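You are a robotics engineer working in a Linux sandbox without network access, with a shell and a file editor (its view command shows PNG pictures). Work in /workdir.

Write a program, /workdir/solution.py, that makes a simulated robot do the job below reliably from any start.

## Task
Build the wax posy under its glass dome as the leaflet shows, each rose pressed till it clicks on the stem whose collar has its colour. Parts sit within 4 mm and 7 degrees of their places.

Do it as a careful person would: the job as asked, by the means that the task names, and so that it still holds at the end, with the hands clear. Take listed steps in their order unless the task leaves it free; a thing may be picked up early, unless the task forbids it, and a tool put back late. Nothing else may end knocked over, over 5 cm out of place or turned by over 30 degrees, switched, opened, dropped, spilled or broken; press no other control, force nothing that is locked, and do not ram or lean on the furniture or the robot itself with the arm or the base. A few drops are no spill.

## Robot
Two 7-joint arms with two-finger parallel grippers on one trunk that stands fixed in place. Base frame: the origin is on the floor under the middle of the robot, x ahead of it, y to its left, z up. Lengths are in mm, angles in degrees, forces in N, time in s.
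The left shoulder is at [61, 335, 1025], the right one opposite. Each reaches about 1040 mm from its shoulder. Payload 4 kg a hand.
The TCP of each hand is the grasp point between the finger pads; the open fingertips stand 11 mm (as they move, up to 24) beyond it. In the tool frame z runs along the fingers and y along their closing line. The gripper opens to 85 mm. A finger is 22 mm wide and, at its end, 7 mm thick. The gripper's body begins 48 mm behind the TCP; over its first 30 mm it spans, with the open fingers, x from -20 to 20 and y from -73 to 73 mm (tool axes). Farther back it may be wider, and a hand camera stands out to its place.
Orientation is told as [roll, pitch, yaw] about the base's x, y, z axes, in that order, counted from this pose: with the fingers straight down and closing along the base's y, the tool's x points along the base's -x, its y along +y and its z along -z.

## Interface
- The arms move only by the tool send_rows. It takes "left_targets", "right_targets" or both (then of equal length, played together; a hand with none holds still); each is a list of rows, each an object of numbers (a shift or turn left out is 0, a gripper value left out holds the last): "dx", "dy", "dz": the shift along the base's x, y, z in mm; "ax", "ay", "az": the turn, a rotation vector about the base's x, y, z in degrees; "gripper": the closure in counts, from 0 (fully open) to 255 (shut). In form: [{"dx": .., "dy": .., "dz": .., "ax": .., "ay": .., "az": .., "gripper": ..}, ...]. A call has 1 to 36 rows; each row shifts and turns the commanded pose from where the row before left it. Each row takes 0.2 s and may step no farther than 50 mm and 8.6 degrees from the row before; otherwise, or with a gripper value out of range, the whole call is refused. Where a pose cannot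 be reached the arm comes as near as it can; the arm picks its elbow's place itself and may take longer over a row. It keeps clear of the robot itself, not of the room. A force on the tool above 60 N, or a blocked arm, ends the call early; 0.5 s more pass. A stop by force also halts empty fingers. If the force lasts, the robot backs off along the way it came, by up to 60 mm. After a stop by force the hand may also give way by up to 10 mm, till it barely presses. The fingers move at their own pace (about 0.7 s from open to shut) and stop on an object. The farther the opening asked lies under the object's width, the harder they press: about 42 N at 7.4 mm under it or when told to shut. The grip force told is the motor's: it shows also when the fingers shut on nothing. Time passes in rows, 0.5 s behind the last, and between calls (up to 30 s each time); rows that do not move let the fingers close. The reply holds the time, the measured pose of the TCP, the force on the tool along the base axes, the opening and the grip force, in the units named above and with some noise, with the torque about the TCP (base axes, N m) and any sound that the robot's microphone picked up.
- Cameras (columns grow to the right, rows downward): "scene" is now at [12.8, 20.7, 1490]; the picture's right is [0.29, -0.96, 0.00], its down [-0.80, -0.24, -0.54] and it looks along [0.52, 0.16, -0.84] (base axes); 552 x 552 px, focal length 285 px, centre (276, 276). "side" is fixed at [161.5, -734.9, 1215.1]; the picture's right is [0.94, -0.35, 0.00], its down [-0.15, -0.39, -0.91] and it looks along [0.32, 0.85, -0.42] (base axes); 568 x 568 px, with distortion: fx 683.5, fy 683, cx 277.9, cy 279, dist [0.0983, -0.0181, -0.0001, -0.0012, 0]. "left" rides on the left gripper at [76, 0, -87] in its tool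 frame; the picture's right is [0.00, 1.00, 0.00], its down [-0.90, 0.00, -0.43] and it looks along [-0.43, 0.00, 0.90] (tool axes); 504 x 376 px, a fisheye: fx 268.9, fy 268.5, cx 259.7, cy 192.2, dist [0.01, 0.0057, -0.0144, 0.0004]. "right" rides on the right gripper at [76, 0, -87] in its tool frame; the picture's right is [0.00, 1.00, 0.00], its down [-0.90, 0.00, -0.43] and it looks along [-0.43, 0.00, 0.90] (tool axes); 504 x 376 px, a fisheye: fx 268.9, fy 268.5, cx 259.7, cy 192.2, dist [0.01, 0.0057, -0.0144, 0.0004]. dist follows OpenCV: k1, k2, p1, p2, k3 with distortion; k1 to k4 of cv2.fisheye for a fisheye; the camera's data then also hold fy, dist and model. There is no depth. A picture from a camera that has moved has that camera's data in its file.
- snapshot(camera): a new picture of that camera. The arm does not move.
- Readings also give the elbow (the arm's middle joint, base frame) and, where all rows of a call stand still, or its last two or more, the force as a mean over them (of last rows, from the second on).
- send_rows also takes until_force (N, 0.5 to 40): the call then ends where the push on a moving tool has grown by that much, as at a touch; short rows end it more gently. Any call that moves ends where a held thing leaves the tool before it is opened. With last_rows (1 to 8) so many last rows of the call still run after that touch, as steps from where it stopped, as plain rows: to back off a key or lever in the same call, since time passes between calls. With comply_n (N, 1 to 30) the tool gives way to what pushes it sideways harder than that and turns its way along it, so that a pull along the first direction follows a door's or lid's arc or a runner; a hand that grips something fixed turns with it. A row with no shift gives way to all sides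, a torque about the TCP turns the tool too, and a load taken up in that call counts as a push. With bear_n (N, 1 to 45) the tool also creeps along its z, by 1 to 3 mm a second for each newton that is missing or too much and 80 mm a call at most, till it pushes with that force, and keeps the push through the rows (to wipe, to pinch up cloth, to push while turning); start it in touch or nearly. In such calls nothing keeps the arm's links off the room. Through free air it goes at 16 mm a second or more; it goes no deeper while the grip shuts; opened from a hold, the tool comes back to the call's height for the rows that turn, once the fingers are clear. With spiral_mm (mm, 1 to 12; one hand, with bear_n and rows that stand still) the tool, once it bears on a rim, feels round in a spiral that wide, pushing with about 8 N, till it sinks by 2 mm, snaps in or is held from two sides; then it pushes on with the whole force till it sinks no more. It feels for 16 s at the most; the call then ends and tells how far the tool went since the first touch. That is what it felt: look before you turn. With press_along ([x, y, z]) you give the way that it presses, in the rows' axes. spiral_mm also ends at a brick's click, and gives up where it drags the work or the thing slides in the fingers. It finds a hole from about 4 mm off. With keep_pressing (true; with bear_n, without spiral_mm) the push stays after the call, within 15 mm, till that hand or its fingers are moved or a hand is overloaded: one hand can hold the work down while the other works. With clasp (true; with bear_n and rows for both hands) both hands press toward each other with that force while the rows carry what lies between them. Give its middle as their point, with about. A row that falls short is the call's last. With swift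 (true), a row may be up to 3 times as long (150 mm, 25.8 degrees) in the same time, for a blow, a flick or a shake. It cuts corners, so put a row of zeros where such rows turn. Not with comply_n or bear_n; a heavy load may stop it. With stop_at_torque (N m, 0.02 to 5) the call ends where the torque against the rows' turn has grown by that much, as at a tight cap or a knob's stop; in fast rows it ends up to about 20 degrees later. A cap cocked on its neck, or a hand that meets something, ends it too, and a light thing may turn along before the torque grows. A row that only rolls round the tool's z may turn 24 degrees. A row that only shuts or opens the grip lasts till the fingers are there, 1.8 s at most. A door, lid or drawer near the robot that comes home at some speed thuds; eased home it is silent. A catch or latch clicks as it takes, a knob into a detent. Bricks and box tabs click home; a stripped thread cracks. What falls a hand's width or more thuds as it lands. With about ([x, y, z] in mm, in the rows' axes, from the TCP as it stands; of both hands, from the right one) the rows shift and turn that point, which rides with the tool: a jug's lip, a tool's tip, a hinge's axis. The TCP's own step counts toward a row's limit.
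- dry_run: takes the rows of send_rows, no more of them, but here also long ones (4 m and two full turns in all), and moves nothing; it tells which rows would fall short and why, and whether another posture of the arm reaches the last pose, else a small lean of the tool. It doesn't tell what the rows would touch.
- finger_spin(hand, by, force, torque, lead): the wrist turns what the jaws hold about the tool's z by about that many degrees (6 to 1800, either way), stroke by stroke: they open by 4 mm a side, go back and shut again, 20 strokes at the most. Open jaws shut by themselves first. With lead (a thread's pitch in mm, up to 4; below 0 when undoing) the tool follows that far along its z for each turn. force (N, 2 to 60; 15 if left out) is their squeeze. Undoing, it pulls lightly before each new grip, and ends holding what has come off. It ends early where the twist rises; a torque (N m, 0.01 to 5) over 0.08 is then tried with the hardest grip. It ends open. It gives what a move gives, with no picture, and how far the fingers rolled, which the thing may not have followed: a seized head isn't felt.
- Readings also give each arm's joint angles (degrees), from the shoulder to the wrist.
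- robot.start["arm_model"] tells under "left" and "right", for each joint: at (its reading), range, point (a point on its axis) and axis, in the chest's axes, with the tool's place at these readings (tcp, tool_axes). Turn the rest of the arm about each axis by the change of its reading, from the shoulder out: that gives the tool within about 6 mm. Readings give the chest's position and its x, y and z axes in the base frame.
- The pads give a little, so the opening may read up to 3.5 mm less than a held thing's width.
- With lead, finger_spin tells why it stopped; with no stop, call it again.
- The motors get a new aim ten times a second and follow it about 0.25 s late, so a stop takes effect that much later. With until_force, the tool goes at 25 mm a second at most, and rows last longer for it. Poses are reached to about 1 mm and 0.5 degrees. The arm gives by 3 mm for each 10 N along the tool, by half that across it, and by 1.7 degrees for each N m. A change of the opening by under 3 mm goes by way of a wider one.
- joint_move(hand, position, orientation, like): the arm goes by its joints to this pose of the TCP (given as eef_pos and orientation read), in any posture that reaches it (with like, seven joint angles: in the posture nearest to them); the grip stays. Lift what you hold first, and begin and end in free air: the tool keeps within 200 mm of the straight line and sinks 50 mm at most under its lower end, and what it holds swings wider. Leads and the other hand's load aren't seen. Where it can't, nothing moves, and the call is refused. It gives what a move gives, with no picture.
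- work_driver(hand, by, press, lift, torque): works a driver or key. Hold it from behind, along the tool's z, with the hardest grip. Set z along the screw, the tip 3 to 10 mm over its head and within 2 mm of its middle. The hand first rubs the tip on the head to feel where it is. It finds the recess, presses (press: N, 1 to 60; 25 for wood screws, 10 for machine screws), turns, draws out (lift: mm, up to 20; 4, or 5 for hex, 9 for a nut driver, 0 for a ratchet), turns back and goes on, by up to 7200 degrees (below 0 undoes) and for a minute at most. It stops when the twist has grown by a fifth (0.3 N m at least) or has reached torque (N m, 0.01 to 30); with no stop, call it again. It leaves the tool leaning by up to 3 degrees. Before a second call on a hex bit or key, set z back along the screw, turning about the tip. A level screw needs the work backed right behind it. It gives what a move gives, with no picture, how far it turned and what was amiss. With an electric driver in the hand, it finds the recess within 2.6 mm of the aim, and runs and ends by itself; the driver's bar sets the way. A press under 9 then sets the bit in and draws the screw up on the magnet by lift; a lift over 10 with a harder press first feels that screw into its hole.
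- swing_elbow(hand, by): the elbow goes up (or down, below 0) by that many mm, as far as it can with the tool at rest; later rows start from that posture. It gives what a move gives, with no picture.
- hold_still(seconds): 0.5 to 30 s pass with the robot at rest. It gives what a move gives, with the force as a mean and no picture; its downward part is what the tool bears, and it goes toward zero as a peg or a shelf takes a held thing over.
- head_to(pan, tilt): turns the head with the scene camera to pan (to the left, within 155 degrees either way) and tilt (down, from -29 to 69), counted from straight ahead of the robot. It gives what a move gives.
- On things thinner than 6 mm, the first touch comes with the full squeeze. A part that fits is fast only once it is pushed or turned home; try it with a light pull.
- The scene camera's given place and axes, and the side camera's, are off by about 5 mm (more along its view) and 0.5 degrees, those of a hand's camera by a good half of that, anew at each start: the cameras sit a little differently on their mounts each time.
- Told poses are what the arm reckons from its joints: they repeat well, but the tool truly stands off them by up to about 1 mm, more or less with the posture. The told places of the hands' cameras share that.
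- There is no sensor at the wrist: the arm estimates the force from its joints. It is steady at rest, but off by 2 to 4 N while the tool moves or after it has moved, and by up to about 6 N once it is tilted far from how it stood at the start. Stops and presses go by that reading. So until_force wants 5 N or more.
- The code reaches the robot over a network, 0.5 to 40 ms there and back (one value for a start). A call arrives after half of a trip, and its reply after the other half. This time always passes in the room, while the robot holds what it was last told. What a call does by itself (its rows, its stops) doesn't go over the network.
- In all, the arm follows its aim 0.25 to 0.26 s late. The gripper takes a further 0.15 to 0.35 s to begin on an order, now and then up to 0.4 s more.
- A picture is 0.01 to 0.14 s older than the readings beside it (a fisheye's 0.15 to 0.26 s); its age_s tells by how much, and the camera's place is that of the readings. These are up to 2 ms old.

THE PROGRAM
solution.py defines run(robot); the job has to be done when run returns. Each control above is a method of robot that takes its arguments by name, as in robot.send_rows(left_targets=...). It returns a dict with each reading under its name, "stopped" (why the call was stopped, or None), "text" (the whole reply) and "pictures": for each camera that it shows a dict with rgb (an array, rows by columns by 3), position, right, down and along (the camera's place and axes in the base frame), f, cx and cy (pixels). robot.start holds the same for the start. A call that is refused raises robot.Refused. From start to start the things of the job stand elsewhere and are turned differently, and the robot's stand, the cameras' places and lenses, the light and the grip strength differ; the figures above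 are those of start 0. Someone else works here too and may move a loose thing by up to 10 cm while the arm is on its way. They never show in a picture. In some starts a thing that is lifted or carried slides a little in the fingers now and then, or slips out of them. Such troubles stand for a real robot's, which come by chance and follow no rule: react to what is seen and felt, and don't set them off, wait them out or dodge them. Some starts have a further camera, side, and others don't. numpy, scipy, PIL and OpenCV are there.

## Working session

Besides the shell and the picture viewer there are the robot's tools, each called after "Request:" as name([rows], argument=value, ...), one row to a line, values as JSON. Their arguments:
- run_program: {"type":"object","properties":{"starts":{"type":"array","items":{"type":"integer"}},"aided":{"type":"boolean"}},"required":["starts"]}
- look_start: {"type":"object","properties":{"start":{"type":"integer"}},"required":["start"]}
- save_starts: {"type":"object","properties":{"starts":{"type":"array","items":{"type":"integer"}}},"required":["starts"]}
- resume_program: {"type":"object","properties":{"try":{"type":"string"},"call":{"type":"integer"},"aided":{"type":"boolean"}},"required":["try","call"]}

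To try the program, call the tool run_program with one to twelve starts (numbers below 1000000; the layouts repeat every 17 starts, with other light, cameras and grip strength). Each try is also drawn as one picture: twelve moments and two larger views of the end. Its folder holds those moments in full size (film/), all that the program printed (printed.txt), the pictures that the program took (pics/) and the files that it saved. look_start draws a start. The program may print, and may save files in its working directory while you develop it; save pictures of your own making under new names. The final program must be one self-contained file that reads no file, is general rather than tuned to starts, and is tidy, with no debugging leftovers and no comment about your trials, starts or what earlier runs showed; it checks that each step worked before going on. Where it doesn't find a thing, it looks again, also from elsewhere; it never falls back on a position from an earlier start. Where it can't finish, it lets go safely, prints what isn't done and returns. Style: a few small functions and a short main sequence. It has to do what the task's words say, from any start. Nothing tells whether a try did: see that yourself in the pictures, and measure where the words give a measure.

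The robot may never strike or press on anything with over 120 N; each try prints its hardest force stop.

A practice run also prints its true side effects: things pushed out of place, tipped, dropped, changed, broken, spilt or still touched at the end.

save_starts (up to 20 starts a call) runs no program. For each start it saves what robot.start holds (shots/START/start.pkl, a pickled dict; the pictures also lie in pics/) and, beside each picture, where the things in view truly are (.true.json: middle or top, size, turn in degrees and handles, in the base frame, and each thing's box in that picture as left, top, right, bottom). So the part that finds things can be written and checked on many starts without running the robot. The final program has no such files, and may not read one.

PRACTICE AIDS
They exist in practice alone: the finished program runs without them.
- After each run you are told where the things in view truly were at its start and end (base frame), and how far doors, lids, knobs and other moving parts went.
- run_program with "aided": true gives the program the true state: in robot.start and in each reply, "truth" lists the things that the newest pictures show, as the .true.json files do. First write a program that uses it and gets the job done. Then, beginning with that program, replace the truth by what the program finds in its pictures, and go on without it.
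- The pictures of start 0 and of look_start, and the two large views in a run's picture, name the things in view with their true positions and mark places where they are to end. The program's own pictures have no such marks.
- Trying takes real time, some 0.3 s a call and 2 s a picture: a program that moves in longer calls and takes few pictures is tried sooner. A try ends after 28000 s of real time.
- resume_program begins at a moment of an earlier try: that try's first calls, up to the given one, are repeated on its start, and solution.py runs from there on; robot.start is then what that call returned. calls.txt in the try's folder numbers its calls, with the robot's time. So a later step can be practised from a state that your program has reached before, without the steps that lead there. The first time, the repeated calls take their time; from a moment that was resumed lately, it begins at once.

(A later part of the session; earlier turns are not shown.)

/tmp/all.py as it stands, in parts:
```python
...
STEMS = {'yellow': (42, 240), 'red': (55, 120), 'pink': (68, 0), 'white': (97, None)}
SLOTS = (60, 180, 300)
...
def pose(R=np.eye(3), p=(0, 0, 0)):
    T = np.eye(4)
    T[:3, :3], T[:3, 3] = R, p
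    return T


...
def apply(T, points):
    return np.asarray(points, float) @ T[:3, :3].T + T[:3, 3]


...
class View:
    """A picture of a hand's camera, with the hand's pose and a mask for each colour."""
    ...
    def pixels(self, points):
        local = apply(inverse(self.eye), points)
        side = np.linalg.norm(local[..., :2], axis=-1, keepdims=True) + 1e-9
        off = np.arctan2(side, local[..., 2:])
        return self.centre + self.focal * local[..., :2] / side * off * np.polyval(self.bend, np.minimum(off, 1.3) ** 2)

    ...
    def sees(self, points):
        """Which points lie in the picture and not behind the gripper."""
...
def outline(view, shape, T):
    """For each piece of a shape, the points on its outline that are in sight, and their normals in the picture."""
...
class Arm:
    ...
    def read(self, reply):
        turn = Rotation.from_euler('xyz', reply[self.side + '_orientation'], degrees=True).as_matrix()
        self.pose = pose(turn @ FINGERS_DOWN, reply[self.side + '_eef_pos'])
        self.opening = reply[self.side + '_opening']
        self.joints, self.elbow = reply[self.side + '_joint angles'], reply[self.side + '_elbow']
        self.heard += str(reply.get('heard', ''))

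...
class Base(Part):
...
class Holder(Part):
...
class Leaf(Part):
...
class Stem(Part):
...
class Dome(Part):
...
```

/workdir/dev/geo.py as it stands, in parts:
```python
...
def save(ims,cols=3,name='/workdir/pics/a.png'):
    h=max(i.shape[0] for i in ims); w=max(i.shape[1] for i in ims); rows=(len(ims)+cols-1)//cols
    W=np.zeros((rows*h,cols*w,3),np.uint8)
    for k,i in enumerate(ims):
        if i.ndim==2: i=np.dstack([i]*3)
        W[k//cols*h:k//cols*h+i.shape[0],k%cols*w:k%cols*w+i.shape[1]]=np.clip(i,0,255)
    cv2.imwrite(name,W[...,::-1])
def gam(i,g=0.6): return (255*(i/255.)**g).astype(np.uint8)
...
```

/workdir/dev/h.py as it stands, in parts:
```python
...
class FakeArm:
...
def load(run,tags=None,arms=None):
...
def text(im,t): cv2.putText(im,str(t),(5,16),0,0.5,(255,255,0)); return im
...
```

```bash
cd /workdir && grep -v "joints allow" runs/013_start0/trace.txt | sed -n 20,140p | cut -c1-200
```

```text
  88.2   look 12 take<install [296.1 169.8 820.8 -36.9  -0.5   0.2] j [ 54  47 -17  79  15  55  66]
  88.2   still False at [290.3 176.7 756.8] tilt 0 yaw 102 ERR [-5.7  7.7  0.8] true tilt 0 yaw -112.0 score 0.62
  88.2   take False opening 28.9 F [1.0, 0.8, -0.1]
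  88.2 PLAN holder right direct cost 0.2 [290.3 176.7 786.3 -48.3   0.   -0. ] open 29 lean 0 cpu 0.4
  94.1   look 13 take<install [316.2 200.5 856.1 -48.1   0.1  -0. ] j [ 56  48 -15  69  13  63  59]
  96.7   look 14 take<install [289.8 177.3 822.2 -48.6  -0.2  -0.2] j [ 57  47 -15  79  14  55  55]
  96.7   still True at [290.6 177.2 756.6] tilt 0 yaw 100 ERR [-5.4  8.2  0.6] true tilt 0 yaw -112.0 score 0.63
 102.0   take True opening 15.6 F [-0.7, 0.5, 0.8]
 103.2 MISHAP the holder is no longer held send<go<travel (array([290.2, 176.6, 847.9, -50.2,   0.3,  -0.1]), array([ 57,  44, -14,  78,  12,  57,  55], dtype=int32))
 173.2 SURVEY table 740.1 mounts [array([ 1.9,  1. ,  2.2,  0.1, -0.2, -0.1]), array([-0.5,  0.2,  2.1,  0.1, -0.1, -0.3])] cpu 16
 173.2      base at [450.8 100.3 753.6] tilt 0 ERR [0.8 0.3 0.6] true tilt 0 yaw -90.0
 173.2      holder at [294.9 168.5 756.4] tilt 0 yaw 90 ERR [-0.1  0.5  0.4] true tilt 0 yaw -120.0
 173.2      leaf at [ 334.8 -186.8  743.4] tilt 71 yaw 93 ERR [ 0.8 -0.8  0.4] true tilt 73 yaw 94.0
 173.2      leaf at [ 298.5 -171.8  743.1] tilt 72 yaw 12 ERR [0.5 0.2 0.1] true tilt 73 yaw 12.0
 173.2      leaf at [ 613.9 -175.3  743.7] tilt 72 yaw -25 ERR [-0.1  0.7  0.7] true tilt 73 yaw -28.0
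 173.2      yellow stem at [459.3 -21.7 770.9] tilt 0 ERR [ 0.3 -0.7 -0.1] true tilt 0 yaw -90.0
 173.2      red stem at [ 458.8 -101.5  779.1] tilt 0 ERR [-0.2 -0.5  2.1] true tilt 0 yaw -90.0
 173.2      pink stem at [458.9 -61.4 785.2] tilt 0 ERR [-0.1 -0.4  1.2] true tilt 0 yaw -90.0
 173.2      white stem at [ 459.  -141.4  799.6] tilt 0 ERR [-0.  -0.4  1.6] true tilt 0 yaw -90.0
 173.2      yellow rose at [ 500.7 -200.3  756.3] tilt 0 ERR [ 1.7 -0.3 -0.7] true tilt 0 yaw -104.0
 173.2      red rose at [335.   12.6 757.7] tilt 0 ERR [ 1.  -0.4  0.7] true tilt 0 yaw -61.0
 173.2      pink rose at [ 344.9 -129.7  767.4] tilt 0 ERR [ 0.9 -0.7  0.4] true tilt 0 yaw 18.0
 173.2      white rose at [368.1 -62.9 767.3] tilt 0 ERR [0.1 0.1 0.3] true tilt 0 yaw 138.0
 173.2      dome at [399.8 353.  831.7] tilt 0 ERR [-0.2  0.   0.7] true tilt 0 yaw 123.0
 173.2 PLAN holder right direct cost 0.4 [294.9 168.6 785.8 -44.5  -0.1  -0. ] open 29 lean 0 cpu 0.4
 196.8   look 25 take<install [320.1 192.7 856.3 -44.5   0.1   0. ] j [58 47 -9 71  8 62 66]
 199.3   look 26 take<install [294.8 168.7 821.2 -44.7  -0.4   0.3] j [ 59  46 -10  80   8  54  64]
 199.3   still False at [290.8 176.9 759.2] tilt 0 yaw 83 ERR [-4.2  8.9  3.2] true tilt 0 yaw -120.0 score 0.63
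 199.3   take False opening 28.9 F [1.6, -1.1, 0.8]
 199.3 PLAN holder right direct cost 0.2 [290.8 176.9 788.6 -51.9  -0.   -0. ] open 29 lean 0 cpu 0.4
 204.7   look 27 take<install [318.4 199.  858.6 -51.9  -0.   -0.3] j [60 47 -7 69  6 63 60]
 207.2   look 28 take<install [291.2 177.  823.3 -52.   -0.1   0.2] j [61 46 -7 79  6 54 57]
 207.2   still False at [289.6 176.1 756.1] tilt 0 yaw 100 ERR [-5.4  8.1  0.1] true tilt 0 yaw -120.0 score 0.61
 207.2   take False opening 28.9 F [0.4, 0.1, 0.0]
 207.2 PLAN holder right direct cost 0.1 [289.6 176.1 785.5 -49.8  -0.   -0. ] open 29 lean 0 cpu 0.4
 213.4   look 29 take<install [316.4 198.5 856.4 -49.8   0.   -0.4] j [59 47 -8 70  7 62 61]
 216.1   look 30 take<install [288.9 176.3 820.4 -49.7   0.    0.1] j [60 46 -8 80  7 53 59]
 216.1   still False at [296.3 167.5 756.6] tilt 0 yaw 90 ERR [ 1.3 -0.5  0.6] true tilt 0 yaw -120.0 score 0.99
 216.1   take False opening 28.9 F [-0.1, 1.0, -0.2]
 216.1 PLAN holder right direct cost 0.2 [296.2 167.4 786.  -44.8   0.2  -0. ] open 29 lean 0 cpu 0.4
 222.2   look 31 take<install [320.4 191.7 855.5 -44.6   0.3   0. ] j [58 47 -9 71  7 61 66]
 224.8   look 32 take<install [295.8 167.3 821.  -45.1  -0.   -0.3] j [59 46 -9 81  8 53 63]
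 224.8   still True at [296.1 167.7 756.6] tilt 0 yaw 90 ERR [ 1.1 -0.3  0.6] true tilt 0 yaw -120.0 score 1.00
 230.2   take True opening 15.1 F [0.6, 1.0, 0.7]
 238.2   look 33 aim<put<install [ 450.8  100.5  847.9 -135.2    0.1    0.1] j [ 54  47  14  72 -11  61   5]
 238.2   refresh base share 0.73 presence 0.31 moved [ 0.6 -0.6  0.7] at [451.3  99.7 754.3] tilt 0 ERR [ 1.3 -0.3  1.3] true tilt 0 yaw -90.0
 238.2   hold share 0.90 moved [0.2 0.  0.3] [ 0.   0.4 -0.1] at [451.  100.7 818.1] tilt 0 yaw -0 ERR [ 1.  -0.3  0.1] true tilt 0 yaw 150.0
 245.8   feel left 0.3 of 9 xy [-0.2  0.3]  F [0.9, 1.9, 1.5]
 249.3   look 34 put<install<<module> [ 451.5   99.7  844.9 -135.2   -0.4    0.3] j [ 54  47  13  72 -11  61   4]
 249.3   refresh holder share 0.97 presence 0.90 moved [-0.4 -0.1 -0.4] at [450.9  99.6 774.4] tilt 0 yaw 0 ERR [ 0.9 -0.4  0.4] true tilt 0 yaw 150.0
 257.3 PLAN leaf left direct cost 3.3 [ 317.1 -187.9  765.8  183.1    2.7  -43.3] open 36 lean 28 cpu 0.2
 268.7   look 35 take<install [ 318.9 -222.   835.8  183.     2.6  -43.3] j [  79   54  -10   79   60   64 -125]
 271.2   look 36 take<install [ 317.3 -188.3  801.1  183.5    2.9  -43.3] j [  79   54   -9   87   63   59 -133]
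 271.2   still True at [ 334.  -185.1  747.8] tilt 65 yaw 94 ERR [-0.   0.9  4.8] true tilt 73 yaw 94.0 score 0.78
 278.7   take False opening 35.9 F [-2.9, 0.7, -0.7]
 278.7 PLAN leaf left direct cost 0.3 [ 315.3 -186.4  769.3  183.7    2.6  -36.7] open 36 lean 28 cpu 0.1
 282.9   look 37 take<install [ 317.8 -221.3  840.4  183.6    2.4  -36.7] j [  75   52  -13   78   55   62 -119]
 282.9 MISHAP the leaf is not where it was still_there<take<install (array([ 317.8, -221.3,  840.4,  183.6,    2.4,  -36.7]), array([  75,   52,  -13,   78,   55,   62, -119], dtype=int32))
 296.3    elbow 165
 351.6 SURVEY table 740.8 mounts [array([ 1.9,  1. ,  2.2,  0.1, -0.2, -0.1]), array([-0.5,  0.2,  2.1,  0.1, -0.1, -0.3])] cpu 19
 351.6      base at [451.3  99.7 754.3] tilt 0 ERR [ 1.3 -0.3  1.3] true tilt 0 yaw -90.0
 351.6      holder at [450.9  99.6 774.4] tilt 0 yaw 0 ERR [ 0.9 -0.4  0.4] true tilt 0 yaw 150.0
 351.6      leaf at [ 298.4 -172.   742.9] tilt 71 yaw 12 ERR [ 0.4  0.  -0.1] true tilt 73 yaw 12.0
 351.6      leaf at [ 614.1 -175.7  744.1] tilt 72 yaw -28 ERR [0.1 0.3 1.1] true tilt 73 yaw -28.0
 351.6      leaf at [ 335.1 -180.7  743.6] tilt 72 yaw 106 ERR [ 0.1 -0.7  0.6] true tilt 73 yaw 105.0
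 351.6      yellow stem at [459.1 -21.5 771.1] tilt 0 ERR [ 0.1 -0.5  0.1] true tilt 0 yaw -90.0
 351.6      red stem at [ 458.9 -101.6  779.3] tilt 0 ERR [-0.1 -0.6  2.3] true tilt 0 yaw -90.0
 351.6      pink stem at [458.9 -61.4 785.2] tilt 0 ERR [-0.1 -0.4  1.2] true tilt 0 yaw -90.0
 351.6      white stem at [ 458.9 -141.4  799.6] tilt 0 ERR [-0.1 -0.4  1.6] true tilt 0 yaw -90.0
 351.6      yellow rose at [ 500.4 -200.4  757. ] tilt 0 ERR [ 1.4 -0.4  0. ] true tilt 0 yaw -104.0
 351.6      red rose at [334.9  12.5 758.2] tilt 0 ERR [ 0.9 -0.5  1.2] true tilt 0 yaw -61.0
 351.6      pink rose at [ 344.8 -129.6  767.9] tilt 0 ERR [ 0.8 -0.6  0.9] true tilt 0 yaw 18.0
 351.6      white rose at [367.9 -63.1 767.7] tilt 0 ERR [-0.1 -0.1  0.7] true tilt 0 yaw 138.0
 351.6      dome at [399.7 352.8 832.1] tilt 0 ERR [-0.3 -0.2  1.1] true tilt 0 yaw 123.0
 374.4    dry left hand would fall short: row 6, 7 (row 6: the arm would meet the other arm; short by 70.0 mm and 0.0 degrees; another posture of the arm reaches the last pose)
 374.4    dry left hand would fall short: row 6, 7 (row 6: the arm would meet the other arm; short by 70.0 mm and 0.0 degrees; another posture of the arm reaches the last pose)
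 374.4 PLAN leaf left direct cost 5.0 [ 320.  -185.1  766.9  195.5   10.2  -35. ] open 36 lean 36 cpu 0.2
 387.5   look 48 take<install [ 330.  -217.9  836.6  195.3   10.   -35.1] j [  83   55    4   69   36   65 -114]
 390.2   look 49 take<install [ 320.2 -184.8  802.4  195.3   10.   -35. ] j [  83   54    4   79   39   58 -121]
 390.2   still False at [ 334.5 -179.   748.5] tilt 64 yaw 106 ERR [-0.5  1.   5.5] true tilt 73 yaw 105.0 score 0.79
 390.2   take False opening 35.9 F [0.7, -0.3, 0.5]
 390.2 PLAN leaf left direct cost 0.5 [ 316.8 -184.   770.4  196.6    9.6  -34.6] open 36 lean 28 cpu 0.1
 394.6   look 50 take<install [ 326.5 -218.1  840.9  196.5    9.4  -34.5] j [  82   54    3   69   36   65 -115]
 397.1   look 51 take<install [ 317.  -184.   805.5  196.8   10.1  -34.8] j [  84   54    5   78   37   58 -121]
 397.1   still True at [ 334.2 -179.4  749.8] tilt 66 yaw 107 ERR [-0.8  0.6  6.8] true tilt 73 yaw 105.0 score 0.82
 404.0   take False opening 35.9 F [-0.5, -0.7, -1.6]
 404.0 PLAN leaf left direct cost 0.5 [ 316.  -184.9  771.   197.2   10.9  -36.3] open 36 lean 28 cpu 0.1
 408.1   look 52 take<install [ 326.1 -219.6  841.2  196.9   10.7  -36. ] j [  83   55    4   68   37   67 -116]
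 408.1 MISHAP the leaf is not where it was still_there<take<install (array([ 326.1, -219.6,  841.2,  196.9,   10.7,  -36. ]), array([  83,   55,    4,   68,   37,   67, -116], dtype=int32))
 473.3 SURVEY table 740.8 mounts [array([ 1.9,  1. ,  2.2,  0.1, -0.2, -0.1]), array([-0.5,  0.2,  2.1,  0.1, -0.1, -0.3])] cpu 18
 473.3      base at [451.3  99.7 754.3] tilt 0 ERR [ 1.3 -0.3  1.3] true tilt 0 yaw -90.0
 473.3      holder at [450.9  99.6 774.4] tilt 0 yaw 0 ERR [ 0.9 -0.4  0.4] true tilt 0 yaw 150.0
 473.3      leaf at [ 338.6 -180.6  743.5] tilt 72 yaw 106 ERR [ 0.6 -0.6  0.5] true tilt 73 yaw 105.0
 473.3      leaf at [ 298.5 -172.1  742.9] tilt 72 yaw 12 ERR [ 0.5 -0.1 -0.1] true tilt 73 yaw 12.0
 473.3      leaf at [ 613.6 -175.3  744.2] tilt 72 yaw -26 ERR [-0.4  0.7  1.2] true tilt 73 yaw -28.0
 473.3      yellow stem at [459.2 -21.7 770.9] tilt 0 ERR [ 0.2 -0.7 -0.1] true tilt 0 yaw -90.0
 473.3      red stem at [ 458.7 -101.6  779.1] tilt 0 ERR [-0.3 -0.6  2.1] true tilt 0 yaw -90.0
 473.3      pink stem at [459.1 -61.5 785.2] tilt 0 ERR [ 0.1 -0.5  1.2] true tilt 0 yaw -90.0
 473.3      white stem at [ 459.  -141.5  799.4] tilt 0 ERR [-0.  -0.5  1.4] true tilt 0 yaw -90.0
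 473.3      yellow rose at [ 499.2 -199.4  758.1] tilt 0 ERR [0.2 0.6 1.1] true tilt 0 yaw -104.0
 473.3      red rose at [335.   12.6 758. ] tilt 0 ERR [ 1.  -0.4  1. ] true tilt 0 yaw -61.0
 473.3      pink rose at [ 344.6 -129.8  767.9] tilt 0 ERR [ 0.6 -0.8  0.9] true tilt 0 yaw 18.0
 473.3      white rose at [368.3 -62.8 767.6] tilt 0 ERR [0.3 0.2 0.6] true tilt 0 yaw 138.0
 473.3      dome at [399.8 352.8 831.9] tilt 0 ERR [-0.2 -0.2  0.9] true tilt 0 yaw 123.0
 495.9    dry left hand would fall short: row 6, 7 (row 6: the arm would meet the other arm; short by 70.0 mm and 0.0 degrees; another posture of the arm reaches the last pose)
 495.9    dry left hand would fall short: row 6, 7 (row 6: the arm would meet the other arm; short by 70.0 mm and 0.0 degrees; another posture of the arm reaches the last pose)
 495.9 PLAN leaf left direct cost 5.0 [ 323.4 -184.9  766.8  195.8   10.   -35. ] open 36 lean 36 cpu 0.2
 508.2   look 63 take<install [ 333.5 -218.3  837.1  195.6    9.9  -34.9] j [  80   55   -1   68   40   66 -116]
 510.8   look 64 take<install [ 323.6 -184.9  801.7  196.1   10.2  -34.8] j [  80   54   -1   78   43   60 -124]
 510.8   still False at [ 337.9 -179.5  749.7] tilt 66 yaw 107 ERR [-0.1  0.5  6.7] true tilt 73 yaw 105.0 score 0.81
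 510.8   take False opening 35.9 F [0.5, 0.5, 0.4]
 510.8 PLAN leaf left direct cost 0.5 [ 319.5 -184.9  770.8  197.4   10.7  -36.7] open 36 lean 28 cpu 0.1
 515.5   look 65 take<install [ 330.2 -218.4  841.6  197.5   10.7  -36.9] j [  81   55    0   68   41   68 -119]
 515.5 MISHAP the leaf is not where it was still_there<take<install (array([ 330.2, -218.4,  841.6,  197.5,   10.7,  -36.9]), array([  81,   55,    0,   68,   41,   68, -119], dtype=int32))
 579.6 SURVEY table 740.8 mounts [array([ 1.9,  1. ,  2.2,  0.1, -0.2, -0.1]), array([-0.5,  0.2,  2.1,  0.1, -0.1, -0.3])] cpu 15
 579.6      base at [451.3  99.7 754.3] tilt 0 ERR [ 1.3 -0.3  1.3] true tilt 0 yaw -90.0
 579.6      holder at [450.9  99.6 774.4] tilt 0 yaw 0 ERR [ 0.9 -0.4  0.4] true tilt 0 yaw 150.0
 579.6      leaf at [ 338.7 -180.7  743.2] tilt 72 yaw 106 ERR [ 0.7 -0.7  0.2] true tilt 73 yaw 105.0
 579.6      leaf at [ 298.7 -172.1  743.1] tilt 72 yaw 12 ERR [ 0.7 -0.1  0.1] true tilt 73 yaw 12.0
 579.6      leaf at [ 613.7 -175.6  744. ] tilt 71 yaw -26 ERR [-0.3  0.4  1. ] true tilt 73 yaw -28.0
 579.6      yellow stem at [459.2 -21.6 770.9] tilt 0 ERR [ 0.2 -0.6 -0.1] true tilt 0 yaw -90.0
```

```bash
cd /workdir && cat >> dev/h.py <<'EOF'

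class FakeWorld:
    def __init__(s):
        s.arms=[FakeArm('left'),FakeArm('right')]; s.busy=None; s.table=None
        s.base, leaves = Base(), []
        holder = Holder(s.base)
        leaves += [Leaf(holder, leaves) for _ in SLOTS]
        stems = [Stem(holder, colour) for colour in STEMS]
        s.parts=[s.base,holder,*leaves,*stems,*map(Rose, stems, STEMS), Dome(s.base)]
_LOGS={}
def log(run):
    if run not in _LOGS:
        if len(_LOGS)>1: _LOGS.clear()
        _LOGS[run]=pickle.load(open(f'/workdir/runs/{run}/log.pkl','rb'))
    return _LOGS[run]
def view(run,i):
    "look number i of a run of the whole program, with the mount as it was calibrated"
    L=log(run); l=L[i]; A=FakeArm(l['cam']); last=[m for m in L[i:i+12] if m['cam']==l['cam']][-1] if i<12 else l
    A.mount=last['mount'] if i>=12 else [m for m in L if m['cam']==l['cam']][-1]['mount']; A.table_colour=l['table']; A.pose=l['pose']; A.opening=l['opening']
    v=View(A,l['pic']); v.log=l; v.truth=l['truth']; v.i=i; v.tag=l['tag']; return v
def world_at(run,i):
    W=FakeWorld(); l=log(run)[i]
    for p,T,d in zip(W.parts,l['poses'],l['done']): p.pose=T; p.done=d
    return W
def whole(v,items=(),S=2,g=0.7):
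    im=cv2.resize(gam(v.rgb,g),None,fx=S,fy=S,interpolation=cv2.INTER_CUBIC)
    for sh,T in items:
        for piece,pts,nrm in outline(v,sh(v) if callable(sh) else sh,T):
            for p in v.pixels(apply(T,pts)): cv2.circle(im,tuple(((p*S+(S-1)/2)*16).astype(int)),12,(255,0,0),-1,cv2.LINE_AA,4)
    return text(np.ascontiguousarray(im[::-1,::-1]),f'{v.i} {v.tag}')
EOF
cat > dev/t11.py <<'EOF'
exec(open('/workdir/dev/h.py').read())
run=sys.argv[1]; ims=[]
for i in map(int,sys.argv[2:]):
    v=view(run,i); W=world_at(run,i)
    items=[(p.seated_shape if p.done else p.shape,p.pose) for p in W.parts if p.pose is not None and v.sees(p.pose[None,:3,3]+[0,0,10])[0] and np.linalg.norm(p.pose[:2,3]-v.hand[:2,3])<90]
    if v.log['part']: items.append((W.parts[v.log['part']].held_shape,v.hand@v.log['hold']))
    ims.append(whole(v,items,S=1.5 if len(sys.argv)>4 else 2))
if len(ims)%2 and len(ims)>1: ims.append(ims[0]*0)
save(np.vstack([np.hstack(ims[i:i+2]) for i in range(0,len(ims),2)]))
EOF
python3 dev/t11.py 013_start0 11 12 35 36 37 52; grep -n "def save" -A6 dev/geo.py
```

```text
89:def save(ims,cols=3,name='/workdir/pics/a.png'):
90-    h=max(i.shape[0] for i in ims); w=max(i.shape[1] for i in ims); rows=(len(ims)+cols-1)//cols
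91-    W=np.zeros((rows*h,cols*w,3),np.uint8)
92-    for k,i in enumerate(ims):
93-        if i.ndim==2: i=np.dstack([i]*3)
94-        W[k//cols*h:k//cols*h+i.shape[0],k%cols*w:k%cols*w+i.shape[1]]=np.clip(i,0,255)
95-    cv2.imwrite(name,W[...,::-1])
```

View /workdir/pics/a.png

```text
read_image /workdir/pics/a.png failed: ret.returncode=1, ret.stderr=b'convert: the picture is 9x852768 pixels; each side may be at most 4096\n'
```

```bash
cd /workdir && sed -i '$d' dev/t11.py && sed -i '$d' dev/t11.py && echo "save(ims,2 if len(ims)>1 else 1)" >> dev/t11.py && python3 dev/t11.py 013_start0 11 12 35 36 37 52
```

```text
(no output)
```

View /workdir/pics/a.png

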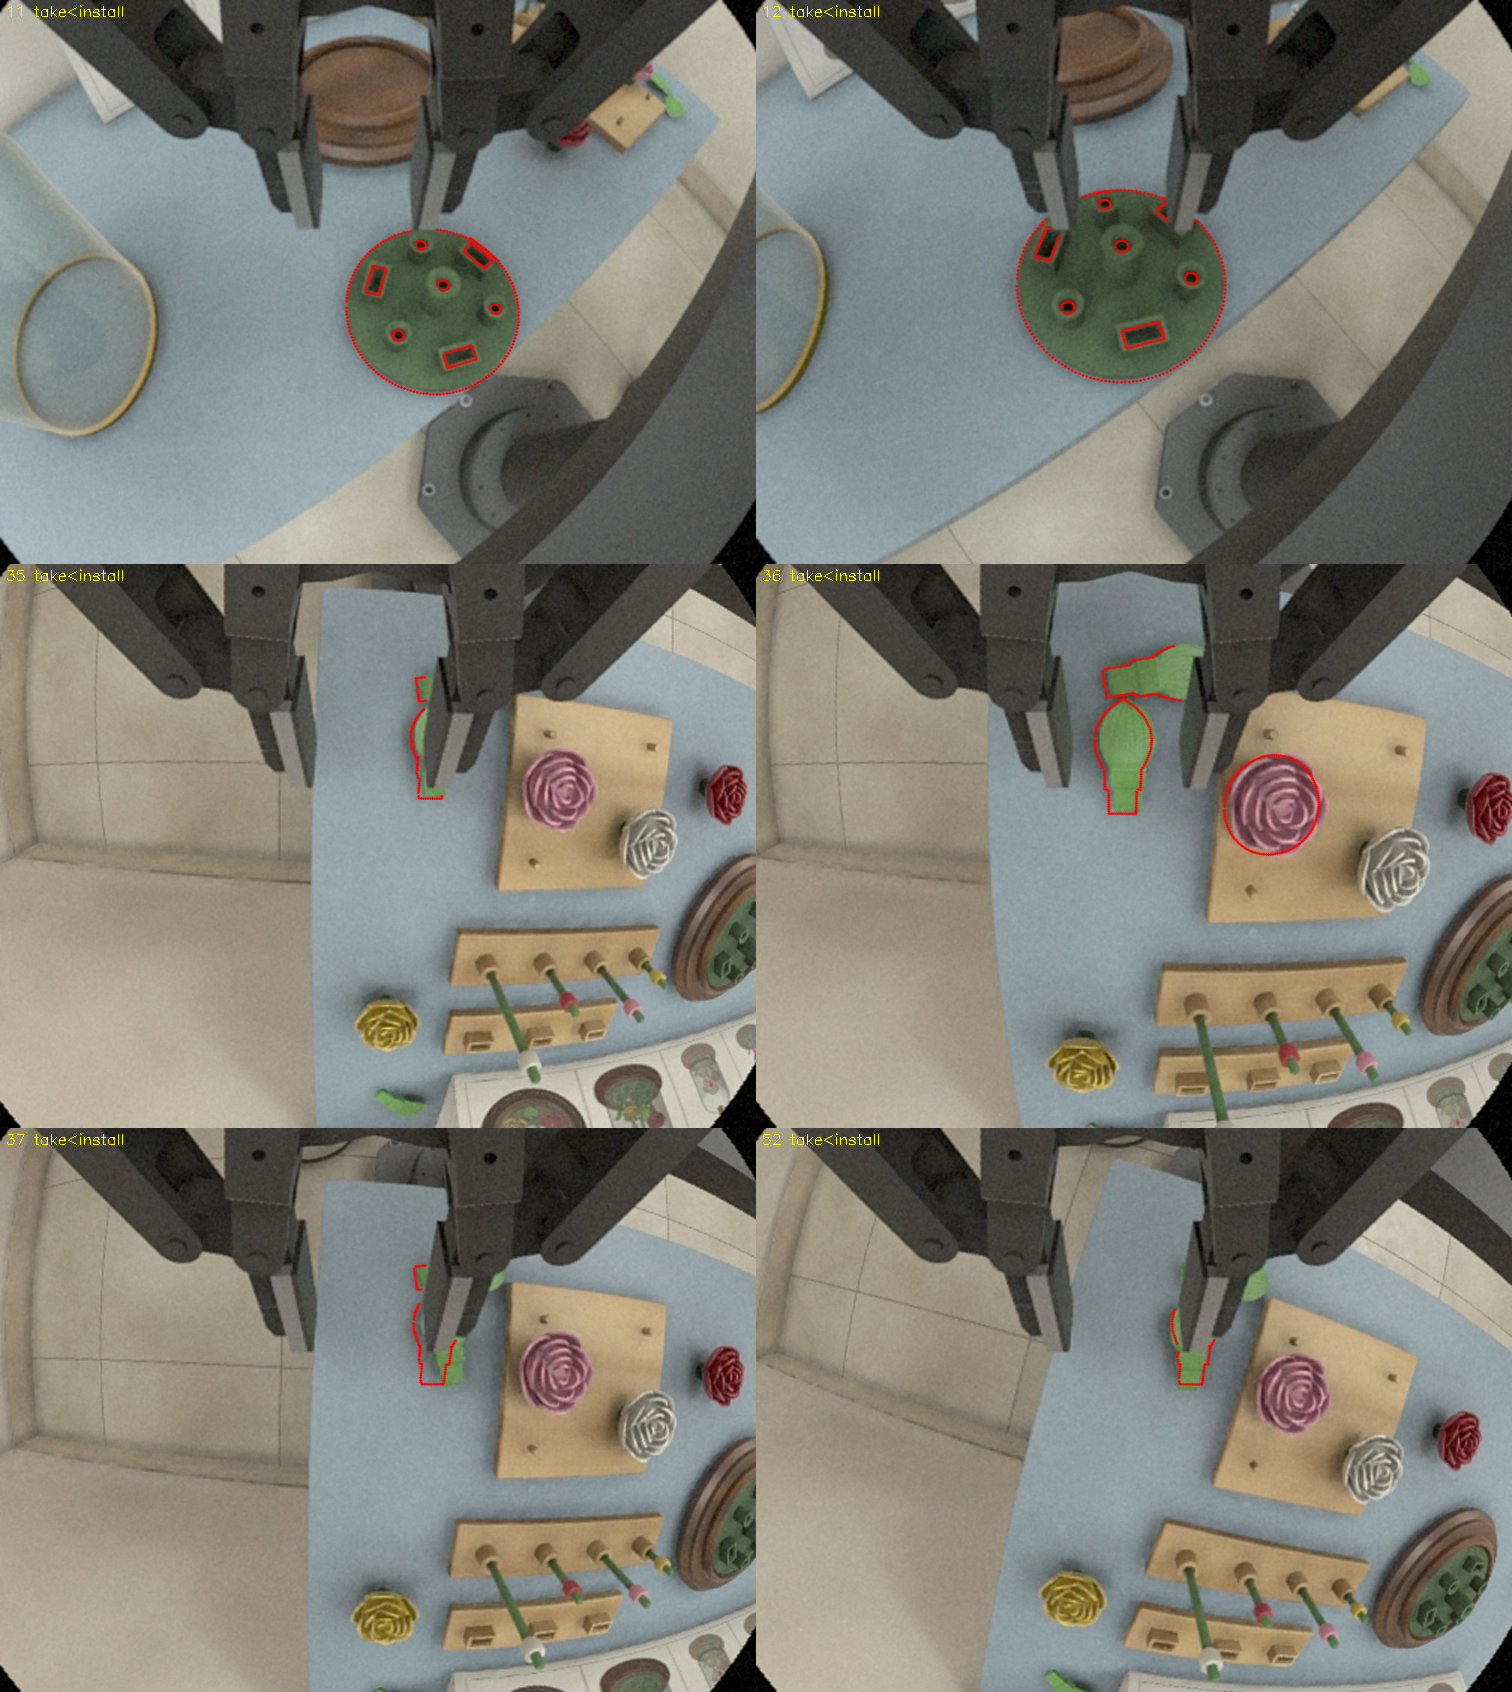

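```bash
cd /workdir && grep -v "joints allow" runs/013_start0/trace.txt | awk '$1>580' | grep -E "PLAN|take (T|F)|hold|refresh|feel|MISHAP|laid" | grep -v "holder at" | grep -v "not where" | cut -c1-190 | tail -90
```

```text
1021.2 PLAN leaf left direct cost 5.0 [ 323.7 -185.4  766.3  195.9   10.5  -34.9] open 36 lean 36 cpu 0.2
1037.1   take False opening 35.9 F [-0.6, -0.5, -0.4]
1037.1 PLAN leaf left direct cost 0.5 [ 319.5 -184.9  770.1  196.7   10.9  -36.4] open 36 lean 28 cpu 0.1
1131.0 PLAN leaf left direct cost 5.0 [ 323.5 -185.   766.6  196.1    9.9  -35. ] open 36 lean 36 cpu 0.2
1146.2   take False opening 35.9 F [0.0, -1.6, 0.8]
1146.2 PLAN leaf left direct cost 0.5 [ 320.6 -184.   769.9  195.    10.3  -34.6] open 36 lean 28 cpu 0.1
1153.8   take False opening 35.9 F [-0.2, -0.2, -0.6]
1153.8 PLAN leaf left direct cost 0.5 [ 319.2 -185.1  771.   197.1   11.1  -37. ] open 36 lean 28 cpu 0.1
1159.7   take False opening 35.9 F [1.2, 0.4, -1.7]
1159.7 PLAN leaf left direct cost 11.6 [ 321.7 -183.2  764.1  196.3   10.6  -36.5] open 36 lean 52 cpu 0.1
1164.3   take False opening 35.9 F [0.1, -0.3, 0.5]
1164.3 PLAN leaf left direct cost 3.0 [ 323.  -182.8  767.4  196.2    9.5  -34.3] open 36 lean 36 cpu 0.1
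1257.8 PLAN leaf left direct cost 5.0 [ 323.8 -185.4  766.5  196.    10.8  -34.9] open 36 lean 36 cpu 0.2
1273.2   take False opening 36.4 F [-1.1, -0.9, -1.4]
1273.2 PLAN leaf left direct cost 0.5 [ 320.8 -184.1  770.2  196.1    9.9  -33.9] open 36 lean 28 cpu 0.1
1284.7   take True opening 22.9 F [-0.3, -0.2, -0.7]
1292.0   refresh holder share 0.95 presence 0.81 moved [-1.8  1.8 -1.2] at [449.1 101.4 773.2] tilt 0 yaw -0 ERR [-0.9  1.4 -0.8] true tilt 0 yaw 150.0
1292.0   hold share 0.76 moved [-2.8 -0.7  2. ] [-0.9  5.4  2.3] at [410.7 100.  832.6] tilt 5 yaw 89 ERR [0.7 1.  0.6] true tilt 8 yaw 88.0
1294.2   refresh holder share 0.95 presence 0.80 moved [-0.   0.2  0.1] at [449.1 101.6 773.3] tilt 0 yaw -0 ERR [-0.9  1.6 -0.7] true tilt 0 yaw 150.0
1294.2   hold share 0.79 moved [-0.3 -0.2  0.3] [-0.2  0.5  0.4] at [410.3 101.8 832.5] tilt 1 yaw 90 ERR [0.3 1.8 0.5] true tilt 2 yaw 90.0
1302.1   feel left 0.7 of 11 xy [ 0.3 -0.3]  F [-1.7, 1.2, 4.3]
1305.1   refresh leaf share 0.68 presence 1.00 moved [-0.5 -0.2  0.2] at [408.7 101.4 787. ] tilt 4 yaw 89 ERR [-1.3  1.4  0. ] true tilt 4 yaw 90.0
1305.1 PLAN leaf left ROUGH cost 4.9 [ 297.3 -164.2  767.4   75.    14.5   -3.9] open 37 lean 86 cpu 1.4
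1320.6   take True opening 24.4 F [-0.9, 0.1, 1.2]
1334.1   feel left -2.5 of 11 xy [ 0.2 -0.5]  F [0.7, -1.0, 1.3]
1336.8   laid down [309.9  88.9 841.   45.9  12.1 -12.5]
1336.8 PLAN leaf left direct cost 3.4 [312.9  98.9 766.7  72.  -40.9  11.7] open 36 lean 28 cpu 0.1
1428.7 PLAN leaf left direct cost 4.4 [313.8  98.  764.9  71.9 -40.9  13.6] open 36 lean 28 cpu 0.1
1522.0 PLAN leaf left direct cost 4.4 [314.2  98.  765.   71.1 -41.2  13.4] open 36 lean 28 cpu 0.1
1531.8   take False opening 35.9 F [-4.4, 1.1, -0.3]
1531.8 PLAN leaf left direct cost 2.3 [313.4 100.2 770.   72.  -35.7  11.2] open 36 lean 28 cpu 0.1
1543.8   take True opening 22.9 F [-3.9, -1.8, -1.3]
1551.5   refresh holder share 0.87 presence 0.81 moved [ 0.7 -0.1  0.3] at [449.8 101.5 773.7] tilt 0 yaw -0 ERR [-0.2  1.5 -0.3] true tilt 0 yaw 150.0
1551.5   hold share 0.86 moved [-2.8  0.1  3.3] [-0.3  7.2 -1.2] at [469.1 136.3 831. ] tilt 8 yaw -29 ERR [0.1 1.3 0. ] true tilt 6 yaw -27.0
1554.8   refresh holder share 0.85 presence 0.80 moved [0.1 0.3 0.2] at [449.9 101.8 773.9] tilt 0 yaw -0 ERR [-0.1  1.8 -0.1] true tilt 0 yaw 150.0
1554.8   hold share 0.92 moved [-0.4 -0.   0.3] [-0.7  0.8 -0.6] at [469.1 135.8 832.5] tilt 0 yaw -29 ERR [1.1 0.8 0.5] true tilt 2 yaw -28.0
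1563.2   feel left 0.6 of 11 xy [-0.1 -0. ]  F [-0.3, 0.2, 2.2]
1566.2   refresh leaf share 0.69 presence 1.00 moved [0.1 0.5 0.3] at [469.9 137.  787.7] tilt 4 yaw -30 ERR [0.9 1.  0.7] true tilt 4 yaw -29.0
1573.0 PLAN leaf right ROUGH cost 6.0 [ 615.9 -172.7  768.1 -285.    29.    -7.8] open 36 lean 101 cpu 0.8
1590.8   take True opening 23.1 F [0.7, 1.8, -1.8]
1608.5   feel left -2.1 of 11 xy [0.4 0.3]  F [0.2, 1.0, -1.3]
1611.5   laid down [ 520.8  206.3  842.2 -256.6   27.9    5.6]
1619.3 PLAN leaf left direct cost 2.3 [519.8 224.2 766.7  91.5 -45.2  -2. ] open 36 lean 28 cpu 0.1
1634.7   take True opening 22.9 F [-2.3, -0.1, -0.2]
1648.4   refresh holder share 0.84 presence 0.84 moved [-0.  -1.  -0.3] at [449.8 100.7 773.6] tilt 0 yaw 1 ERR [-0.2 -0.3 -0.4] true tilt 0 yaw 151.0
1648.4   hold share 0.80 moved [-1.8 -0.2  2.4] [0.2 2.8 0.5] at [469.5  66.2 832.1] tilt 3 yaw -151 ERR [-1.5  1.2  1.1] true tilt 6 yaw -150.0
1650.7   refresh holder share 0.79 presence 0.84 moved [0.1 0.  0.1] at [450.  100.8 773.7] tilt 0 yaw 1 ERR [-0.  -0.2 -0.3] true tilt 0 yaw 151.0
1650.7   hold share 0.84 moved [-1.6 -0.2  1. ] [-0.   3.2  0.3] at [469.8  67.5 832. ] tilt 3 yaw -149 ERR [-0.2  0.5  1. ] true tilt 4 yaw -149.0
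1652.9   refresh holder share 0.78 presence 0.79 moved [-0.1  0.1 -0.1] at [449.8 100.9 773.6] tilt 0 yaw 0 ERR [-0.2 -0.1 -0.4] true tilt 0 yaw 151.0
1652.9   hold share 0.80 moved [-0.9  0.   0.4] [-0.1  3.3 -0.3] at [469.1  67.7 832.5] tilt 3 yaw -149 ERR [-0.9 -0.3  0.5] true tilt 0 yaw -149.0
1661.1   feel left 0.8 of 11 xy [-0.3 -0.3]  F [-1.3, 1.0, -0.5]
1664.3   refresh leaf share 0.66 presence 1.00 moved [-0.  -0.8  0.6] at [470.   65.4 787.6] tilt 5 yaw -149 ERR [-0.   0.4  0.6] true tilt 4 yaw -150.0
1664.3 PLAN yellow stem left direct cost 0.6 [463.9 -17.1 797.5 225.  -14.1  14.2] open 23 lean 20 cpu 0.4
1677.9   take True opening 9.6 F [-1.9, -0.6, 0.5]
1683.6   refresh holder share 0.77 presence 0.86 moved [-0.9 -0.  -0.6] at [449.  100.8 773. ] tilt 0 yaw 0 ERR [-1.   0.8 -1. ] true tilt 0 yaw 150.0
1683.6   hold share 0.72 moved [-0.3 -1.  -0.4] [-1.2 -0.3  0.8] at [434.5  76.6 833.7] tilt 1 ERR [-0.5  0.6 -0.3] true tilt 2 yaw -119.0
1692.7   feel left 0.6 of 13 xy [0.3 0.4]  F [-0.5, -0.4, 1.6]
1695.9   refresh holder share 0.74 presence 0.84 moved [-0.4  0.1  0.3] at [448.6 100.9 773.3] tilt 0 yaw -0 ERR [-1.4  0.9 -0.7] true tilt 0 yaw 150.0
1695.9   refresh yellow stem share 0.84 presence 0.88 moved [ 0.  -0.1 -0.1] at [434.4  75.8 784.1] tilt 1 ERR [-1.6  0.8 -0.9] true tilt 0 yaw -119.0
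1695.9 PLAN red stem left direct cost 1.2 [460.6 -95.3 811.7 255.  -19.5   5.2] open 23 lean 20 cpu 0.5
1709.0   take True opening 9.6 F [-1.9, 0.3, 0.4]
1715.5   refresh holder share 0.72 presence 0.88 moved [ 0.3 -0.6  0.1] at [448.9 100.3 773.3] tilt 0 yaw -0 ERR [-1.1  0.3 -0.7] true tilt 0 yaw 150.0
1715.5   hold share 0.83 moved [-1.  -1.1  0.8] [ 0.1 -0.8  0. ] at [432.9 126.5 839. ] tilt 1 ERR [-2.1 -0.5 -1. ] true tilt 1 yaw -121.0
1724.4   feel left -0.6 of 13 xy [-0.  -0.6]  F [-0.4, 1.6, 1.5]
1727.4   refresh holder share 0.67 presence 0.88 moved [ 0.7  0.1 -0.4] at [449.5 100.4 772.9] tilt 0 yaw -1 ERR [-1.5  0.4 -1.1] true tilt 0 yaw 149.0
1727.4   refresh red stem share 0.58 presence 0.72 moved [ 0.2 -0.2 -0. ] at [435.7 125.9 790.4] tilt 0 ERR [-1.3 -0.1 -0.6] true tilt 0 yaw -120.0
1727.4 PLAN pink stem left direct cost 0.3 [463.6 -56.9 824.6 225.  -14.2  14.3] open 23 lean 20 cpu 0.5
1741.7   take True opening 9.6 F [-1.6, 0.4, 0.2]
1747.5   refresh holder share 0.65 presence 0.88 moved [-0.1 -0.4 -0.1] at [449.4 100.  772.8] tilt 0 yaw -1 ERR [-1.6  0.  -1.2] true tilt 0 yaw 149.0
1747.5   hold share 0.95 moved [-0.1 -0.7  0.1] [-0.2 -5.1  0.1] at [477.8  99.  845.4] tilt 5 ERR [-1.2 -1.   0.4] true tilt 1 yaw -61.0
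1749.7   refresh holder share 0.67 presence 0.86 moved [-0.   0.4  0.1] at [449.4 100.4 772.9] tilt 0 yaw -1 ERR [-1.6  0.4 -1.1] true tilt 0 yaw 149.0
1749.7   hold share 0.91 moved [ 0.1  0.  -0.3] [ 0.1 -0.8 -0. ] at [478.7  98.5 845.5] tilt 1 ERR [-1.3 -1.5  0.5] true tilt 5 yaw -61.0
1754.0   feel left 15.1 of 13 xy [ 0.5 -0.6]  F [-3.4, -0.4, 2.5]
1756.6   refresh holder share 0.68 presence 0.85 moved [-0.3 -0.1 -0.3] at [449.2 100.4 772.5] tilt 0 yaw -1 ERR [-1.8  0.4 -1.5] true tilt 0 yaw 149.0
1756.6   hold share 0.88 moved [ 0.7 -0.3 -0.7] [ 0.1 -4.6 -0. ] at [477.8  99.  845.6] tilt 5 ERR [-2.2 -2.   0.6] true tilt 6 yaw -61.0
1758.8   refresh holder share 0.68 presence 0.84 moved [ 0.2 -0.1  0.1] at [449.3 100.3 772.6] tilt 0 yaw -1 ERR [-1.7  0.3 -1.4] true tilt 0 yaw 149.0
1758.8   hold share 0.78 moved [-0.   0.3 -0.6] [-0.   0.1  0. ] at [479.4  99.1 845. ] tilt 0 ERR [-1.6 -1.9  1. ] true tilt 11 yaw -61.0
1767.5   feel left 2.0 of 13 xy [ 0.1 -0.3]  F [-1.3, 1.7, 2.7]
1771.0   refresh holder share 0.67 presence 0.84 moved [-0.  -0.3  0.5] at [449.3  99.9 773.1] tilt 0 yaw -2 ERR [-0.7  0.9 -0.9] true tilt 0 yaw 148.0
1771.0   refresh pink stem share 0.38 presence 0.00 moved [-0.  -0.   0.1] at [477.7  98.4 797.2] tilt 1 ERR [ 2.7 -8.6 28.2] true tilt 91 yaw -45.0
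1771.0 MISHAP the pink stem is not in its seat put<install<<module> (array([479.6, 102.2, 876.4, 254. ,  -9.4,   2.7]), array([ 52,  38,  48,  98, -43,  62, -61], dtype=int32))
1988.3 MISHAP the pink stem is not found install<<module><_run_code (array([ 441.4, -225.4, 1000.5,   -3.1,   -1.4,  -20.1]), array([  4,   3, -18, 115,  14,  43, 145], dtype=int32))
2209.3 MISHAP the pink stem is not found install<<module><_run_code (array([ 441. , -225.2, 1000.9,   -3.3,   -1.4,  -20. ]), array([ -9,   4, -33, 115,  16,  44, 142], dtype=int32))
2432.8 MISHAP the pink stem is not found install<<module><_run_code (array([ 441.9, -224.8, 1000.9,   -3.5,   -1. ,  -20. ]), array([-14,   5, -38, 115,  17,  44, 142], dtype=int32))
2656.4 MISHAP the pink stem is not found install<<module><_run_code (array([ 440.8, -225.6, 1001. ,   -2.9,   -1.1,  -19.9]), array([ 11,   3, -11, 115,  13,  43, 146], dtype=int32))
2876.7 MISHAP the pink stem is not found install<<module><_run_code (array([ 441.4, -225. , 1000.6,   -3.2,   -0.9,  -20.2]), array([  2,   3, -19, 115,  14,  43, 145], dtype=int32))
3098.2 MISHAP the pink stem is not found install<<module><_run_code (array([ 440.5, -225.1, 1000.9,   -3.3,   -1.3,  -20.2]), array([-12,   4, -36, 115,  17,  43, 142], dtype=int32))
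3321.8 MISHAP the pink stem is not found install<<module><_run_code (array([ 441.5, -225.6, 1001.4,   -3.1,   -1.1,  -19.9]), array([-18,   5, -42, 114,  18,  44, 142], dtype=int32))
3542.7 MISHAP the pink stem is not found install<<module><_run_code (array([ 441.4, -225.3, 1000.6,   -3. ,   -1.3,  -20.2]), array([ 13,   3,  -8, 116,  13,  43, 146], dtype=int32))
3768.0 MISHAP the pink stem is not found install<<module><_run_code (array([ 441.1, -224.8, 1000.4,   -3.4,   -1.1,  -20. ]), array([  3,   3, -19, 115,  14,  43, 145], dtype=int32))
```

```bash
cd /workdir && grep -v "joints allow" runs/013_start14/trace.txt | sed -n 16,45p | cut -c1-220; echo; grep -v "joints allow" runs/013_start12/trace.txt | sed -n 2,22p | cut -c1-200
```

```text
  53.5      dome at [585.  292.8 831.1] tilt 0 ERR [-0.  -0.2  0.1] true tilt 0 yaw 98.0
  53.5 PLAN holder right direct cost 0.3 [440.3  55.1 785.1 -69.5   0.   -0. ] open 29 lean 0 cpu 0.4
  81.7    elbow 46
  82.6   look 11 take<install [473.2  67.5 856.3 -69.3   0.2   0.1] j [ 35  46 -15  73  12  61  58]
  85.0   look 12 take<install [440.6  55.  820.4 -69.6  -0.1  -0.1] j [ 36  45 -14  83  13  52  54]
  85.0   still False at [437.6  64.7 757. ] tilt 0 yaw 17 ERR [-3.4  9.7  1. ] true tilt 0 yaw 170.0 score 0.61
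  85.0   take False opening 28.8 F [-1.5, -2.0, 0.1]
  85.0 PLAN holder right direct cost 0.1 [437.6  64.7 786.5 -72.9   0.    0. ] open 29 lean 0 cpu 0.4
  90.4   look 13 take<install [471.7  74.5 856.4 -73.1   0.    0.3] j [ 37  47 -13  72  10  62  55]
  92.8   look 14 take<install [437.5  64.8 822.2 -73.1   0.    0.2] j [ 38  45 -13  82  11  53  52]
  92.8   still True at [437.6  64.9 756.8] tilt 0 yaw 18 ERR [-3.4  9.9  0.8] true tilt 0 yaw 170.0 score 0.63
  97.9   take True opening 15.6 F [-2.5, -0.8, -0.2]
 103.4   look 15 aim<put<install [598.5   1.  848.5 -89.8   0.    0. ] j [ 27  54 -10  57   8  68  53]
 103.4   refresh base share 0.80 presence 0.55 moved [ 1.  -0.4  0.1] at [599.7   0.1 754. ] tilt 0 ERR [-0.3  0.1  1. ] true tilt 0 yaw -90.0
 103.4   hold share 0.39 moved [ 0.1 -0.2  0.8] [  0.7 -26.5  -0.1] at [598.2  -3.8 819.4] tilt 27 yaw 0 ERR [0.2 6.2 1.4] true tilt 0 yaw 152.0
 107.2   look 16 aim<put<install [599.3  -8.6 847.6 -90.   26.1  -0.7] j [  5  50 -25  77  -6  44  73]
 107.2   refresh base share 1.00 presence 0.33 moved [ 0.  -0.5 -0.4] at [599.7  -0.4 753.7] tilt 0 ERR [-0.3 -0.4  0.7] true tilt 0 yaw -90.0
 107.2   hold share 0.40 moved [ 1.  -0.1 -0.6] [ 0.6 -2.2 -1.2] at [599.3   0.2 820.3] tilt 3 yaw 1 ERR [-0.7  5.2  4.3] true tilt 26 yaw 155.0
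 109.6   look 17 aim<put<install [600.5 -10.7 846.1 -91.9  29.1  -1.3] j [  2  51 -27  79  -8  42  74]
 109.6   refresh base share 1.00 presence 0.15 moved [ 0.  -0.1 -0.1] at [599.7  -0.5 753.5] tilt 0 ERR [-0.3 -0.5  0.5] true tilt 0 yaw -90.0
 109.6   hold share 0.47 moved [ 1.8 -0.1  0.5] [ 0.8 -3.8 -2.1] at [600.6   0.6 819.8] tilt 4 yaw 2 ERR [-0.4  6.6  4.8] true tilt 29 yaw 154.0
 112.0 MISHAP the right arm fell short go<insert<put (array([599.2,  -8.2, 823.1, -93.6,  32.9,  -2.7]), array([  0,  54, -31,  83, -10,  34,  78], dtype=int32))
 114.8   laid down [599.9 -13.7 886.4 -93.8  32.4  -2.5]
 341.8 SURVEY table 740.0 mounts [array([-1.3,  0.4,  2.7, -0.1, -0.2,  0.4]), array([-3.6,  0.8, -2.9,  0.1, -0.4, -0.1])] cpu 61
 341.8      base at [599.7  -0.5 753.5] tilt 0 ERR [-0.3 -0.5  0.5] true tilt 0 yaw -90.0
 341.8      holder None
 341.8      leaf at [618.9 152.7 742.5] tilt 72 yaw 80 ERR [-1.1 -0.3 -0.5] true tilt 73 yaw 80.0
 341.8      leaf at [549.6 128.9 741.3] tilt 72 yaw 117 ERR [-0.4 -0.1 -1.7] true tilt 73 yaw 117.0
 341.8      leaf at [478.1 -81.6 742.6] tilt 72 yaw 132 ERR [-0.9 -0.6 -0.4] true tilt 73 yaw 131.0
 341.8      yellow stem at [ 598.4 -120.4  770.1] tilt 0 ERR [-1.6  0.6 -0.9] true tilt 0 yaw -98.0

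  59.5 SURVEY table 739.6 mounts [array([-2.7,  3.3,  3.9, -0.1, -0.1,  0.1]), array([ 0.4, -1.1, -3.8, -0.2, -0.2, -0.1])] cpu 20
  59.5      base at [449.8  49.5 753.1] tilt 0 ERR [-0.2 -0.5  0.1] true tilt 0 yaw -90.0
  59.5      holder at [342.9 192.5 754.6] tilt 0 yaw 5 ERR [-0.1  0.5 -1.4] true tilt 0 yaw -85.0
  59.5      leaf at [485.5 184.2 741.8] tilt 72 yaw -19 ERR [-0.5  0.2 -1.2] true tilt 73 yaw -20.0
  59.5      leaf at [414.5 175.  741.9] tilt 72 yaw 116 ERR [-0.5  0.  -1.1] true tilt 73 yaw 115.0
  59.5      leaf at [ 631.4 -220.8  741.9] tilt 71 yaw 5 ERR [-1.6 -0.8 -1.1] true tilt 73 yaw 1.0
  59.5      yellow stem at [458.9 -85.8 769.9] tilt 0 ERR [-1.1 -0.8 -1.1] true tilt 0 yaw -90.0
  59.5      red stem at [ 459.4 -165.8  778.2] tilt 0 ERR [-0.6 -0.8  1.2] true tilt 0 yaw -90.0
  59.5      pink stem at [ 459.3 -125.8  784.3] tilt 0 ERR [-0.7 -0.8  0.3] true tilt 0 yaw -90.0
  59.5      white stem at [ 459.3 -205.7  798.8] tilt 0 ERR [-0.7 -0.7  0.8] true tilt 0 yaw -90.0
  59.5      yellow rose at [ 285.3 -120.3  753.5] tilt 61 ERR [ 0.3 -0.3 -1.5] true tilt 62 yaw 161.0
  59.5      red rose at [374.4 -63.  756.8] tilt 0 ERR [ 0.4 -1.  -0.2] true tilt 0 yaw 85.0
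  59.5      pink rose at [ 350.8 -246.9  756.2] tilt 0 ERR [-0.2 -0.9 -0.8] true tilt 0 yaw -122.0
  59.5      white rose at [313.3  68.1 756.6] tilt 0 ERR [ 1.3  0.1 -0.4] true tilt 0 yaw -93.0
  59.5      dome at [472.4 383.6 831.9] tilt 0 ERR [-0.6 -0.4  0.9] true tilt 0 yaw -143.0
  59.5 PLAN holder right direct cost 0.4 [342.9 192.5 784.1 -40.4  -0.1  -0. ] open 29 lean 0 cpu 0.4
  89.2   look 11 take<install [364.6 219.3 853.1 -40.4   0.2  -0.1] j [ 44  59 -43  57  38  74  58]
  91.7   look 12 take<install [342.6 193.1 820.1 -40.4   0.    0.4] j [ 41  58 -43  69  38  66  53]
  91.7 MISHAP the holder is not where it was still_there<take<install (array([342.6, 193.1, 820.1, -40.4,   0. ,   0.4]), array([ 41,  58, -43,  69,  38,  66,  53], dtype=int32))
 157.5 SURVEY table 739.6 mounts [array([-2.7,  3.3,  3.9, -0.1, -0.1,  0.1]), array([ 0.4, -1.1, -3.8, -0.2, -0.2, -0.1])] cpu 18
 157.5      base at [449.8  49.5 753.1] tilt 0 ERR [-0.2 -0.5  0.1] true tilt 0 yaw -90.0
```

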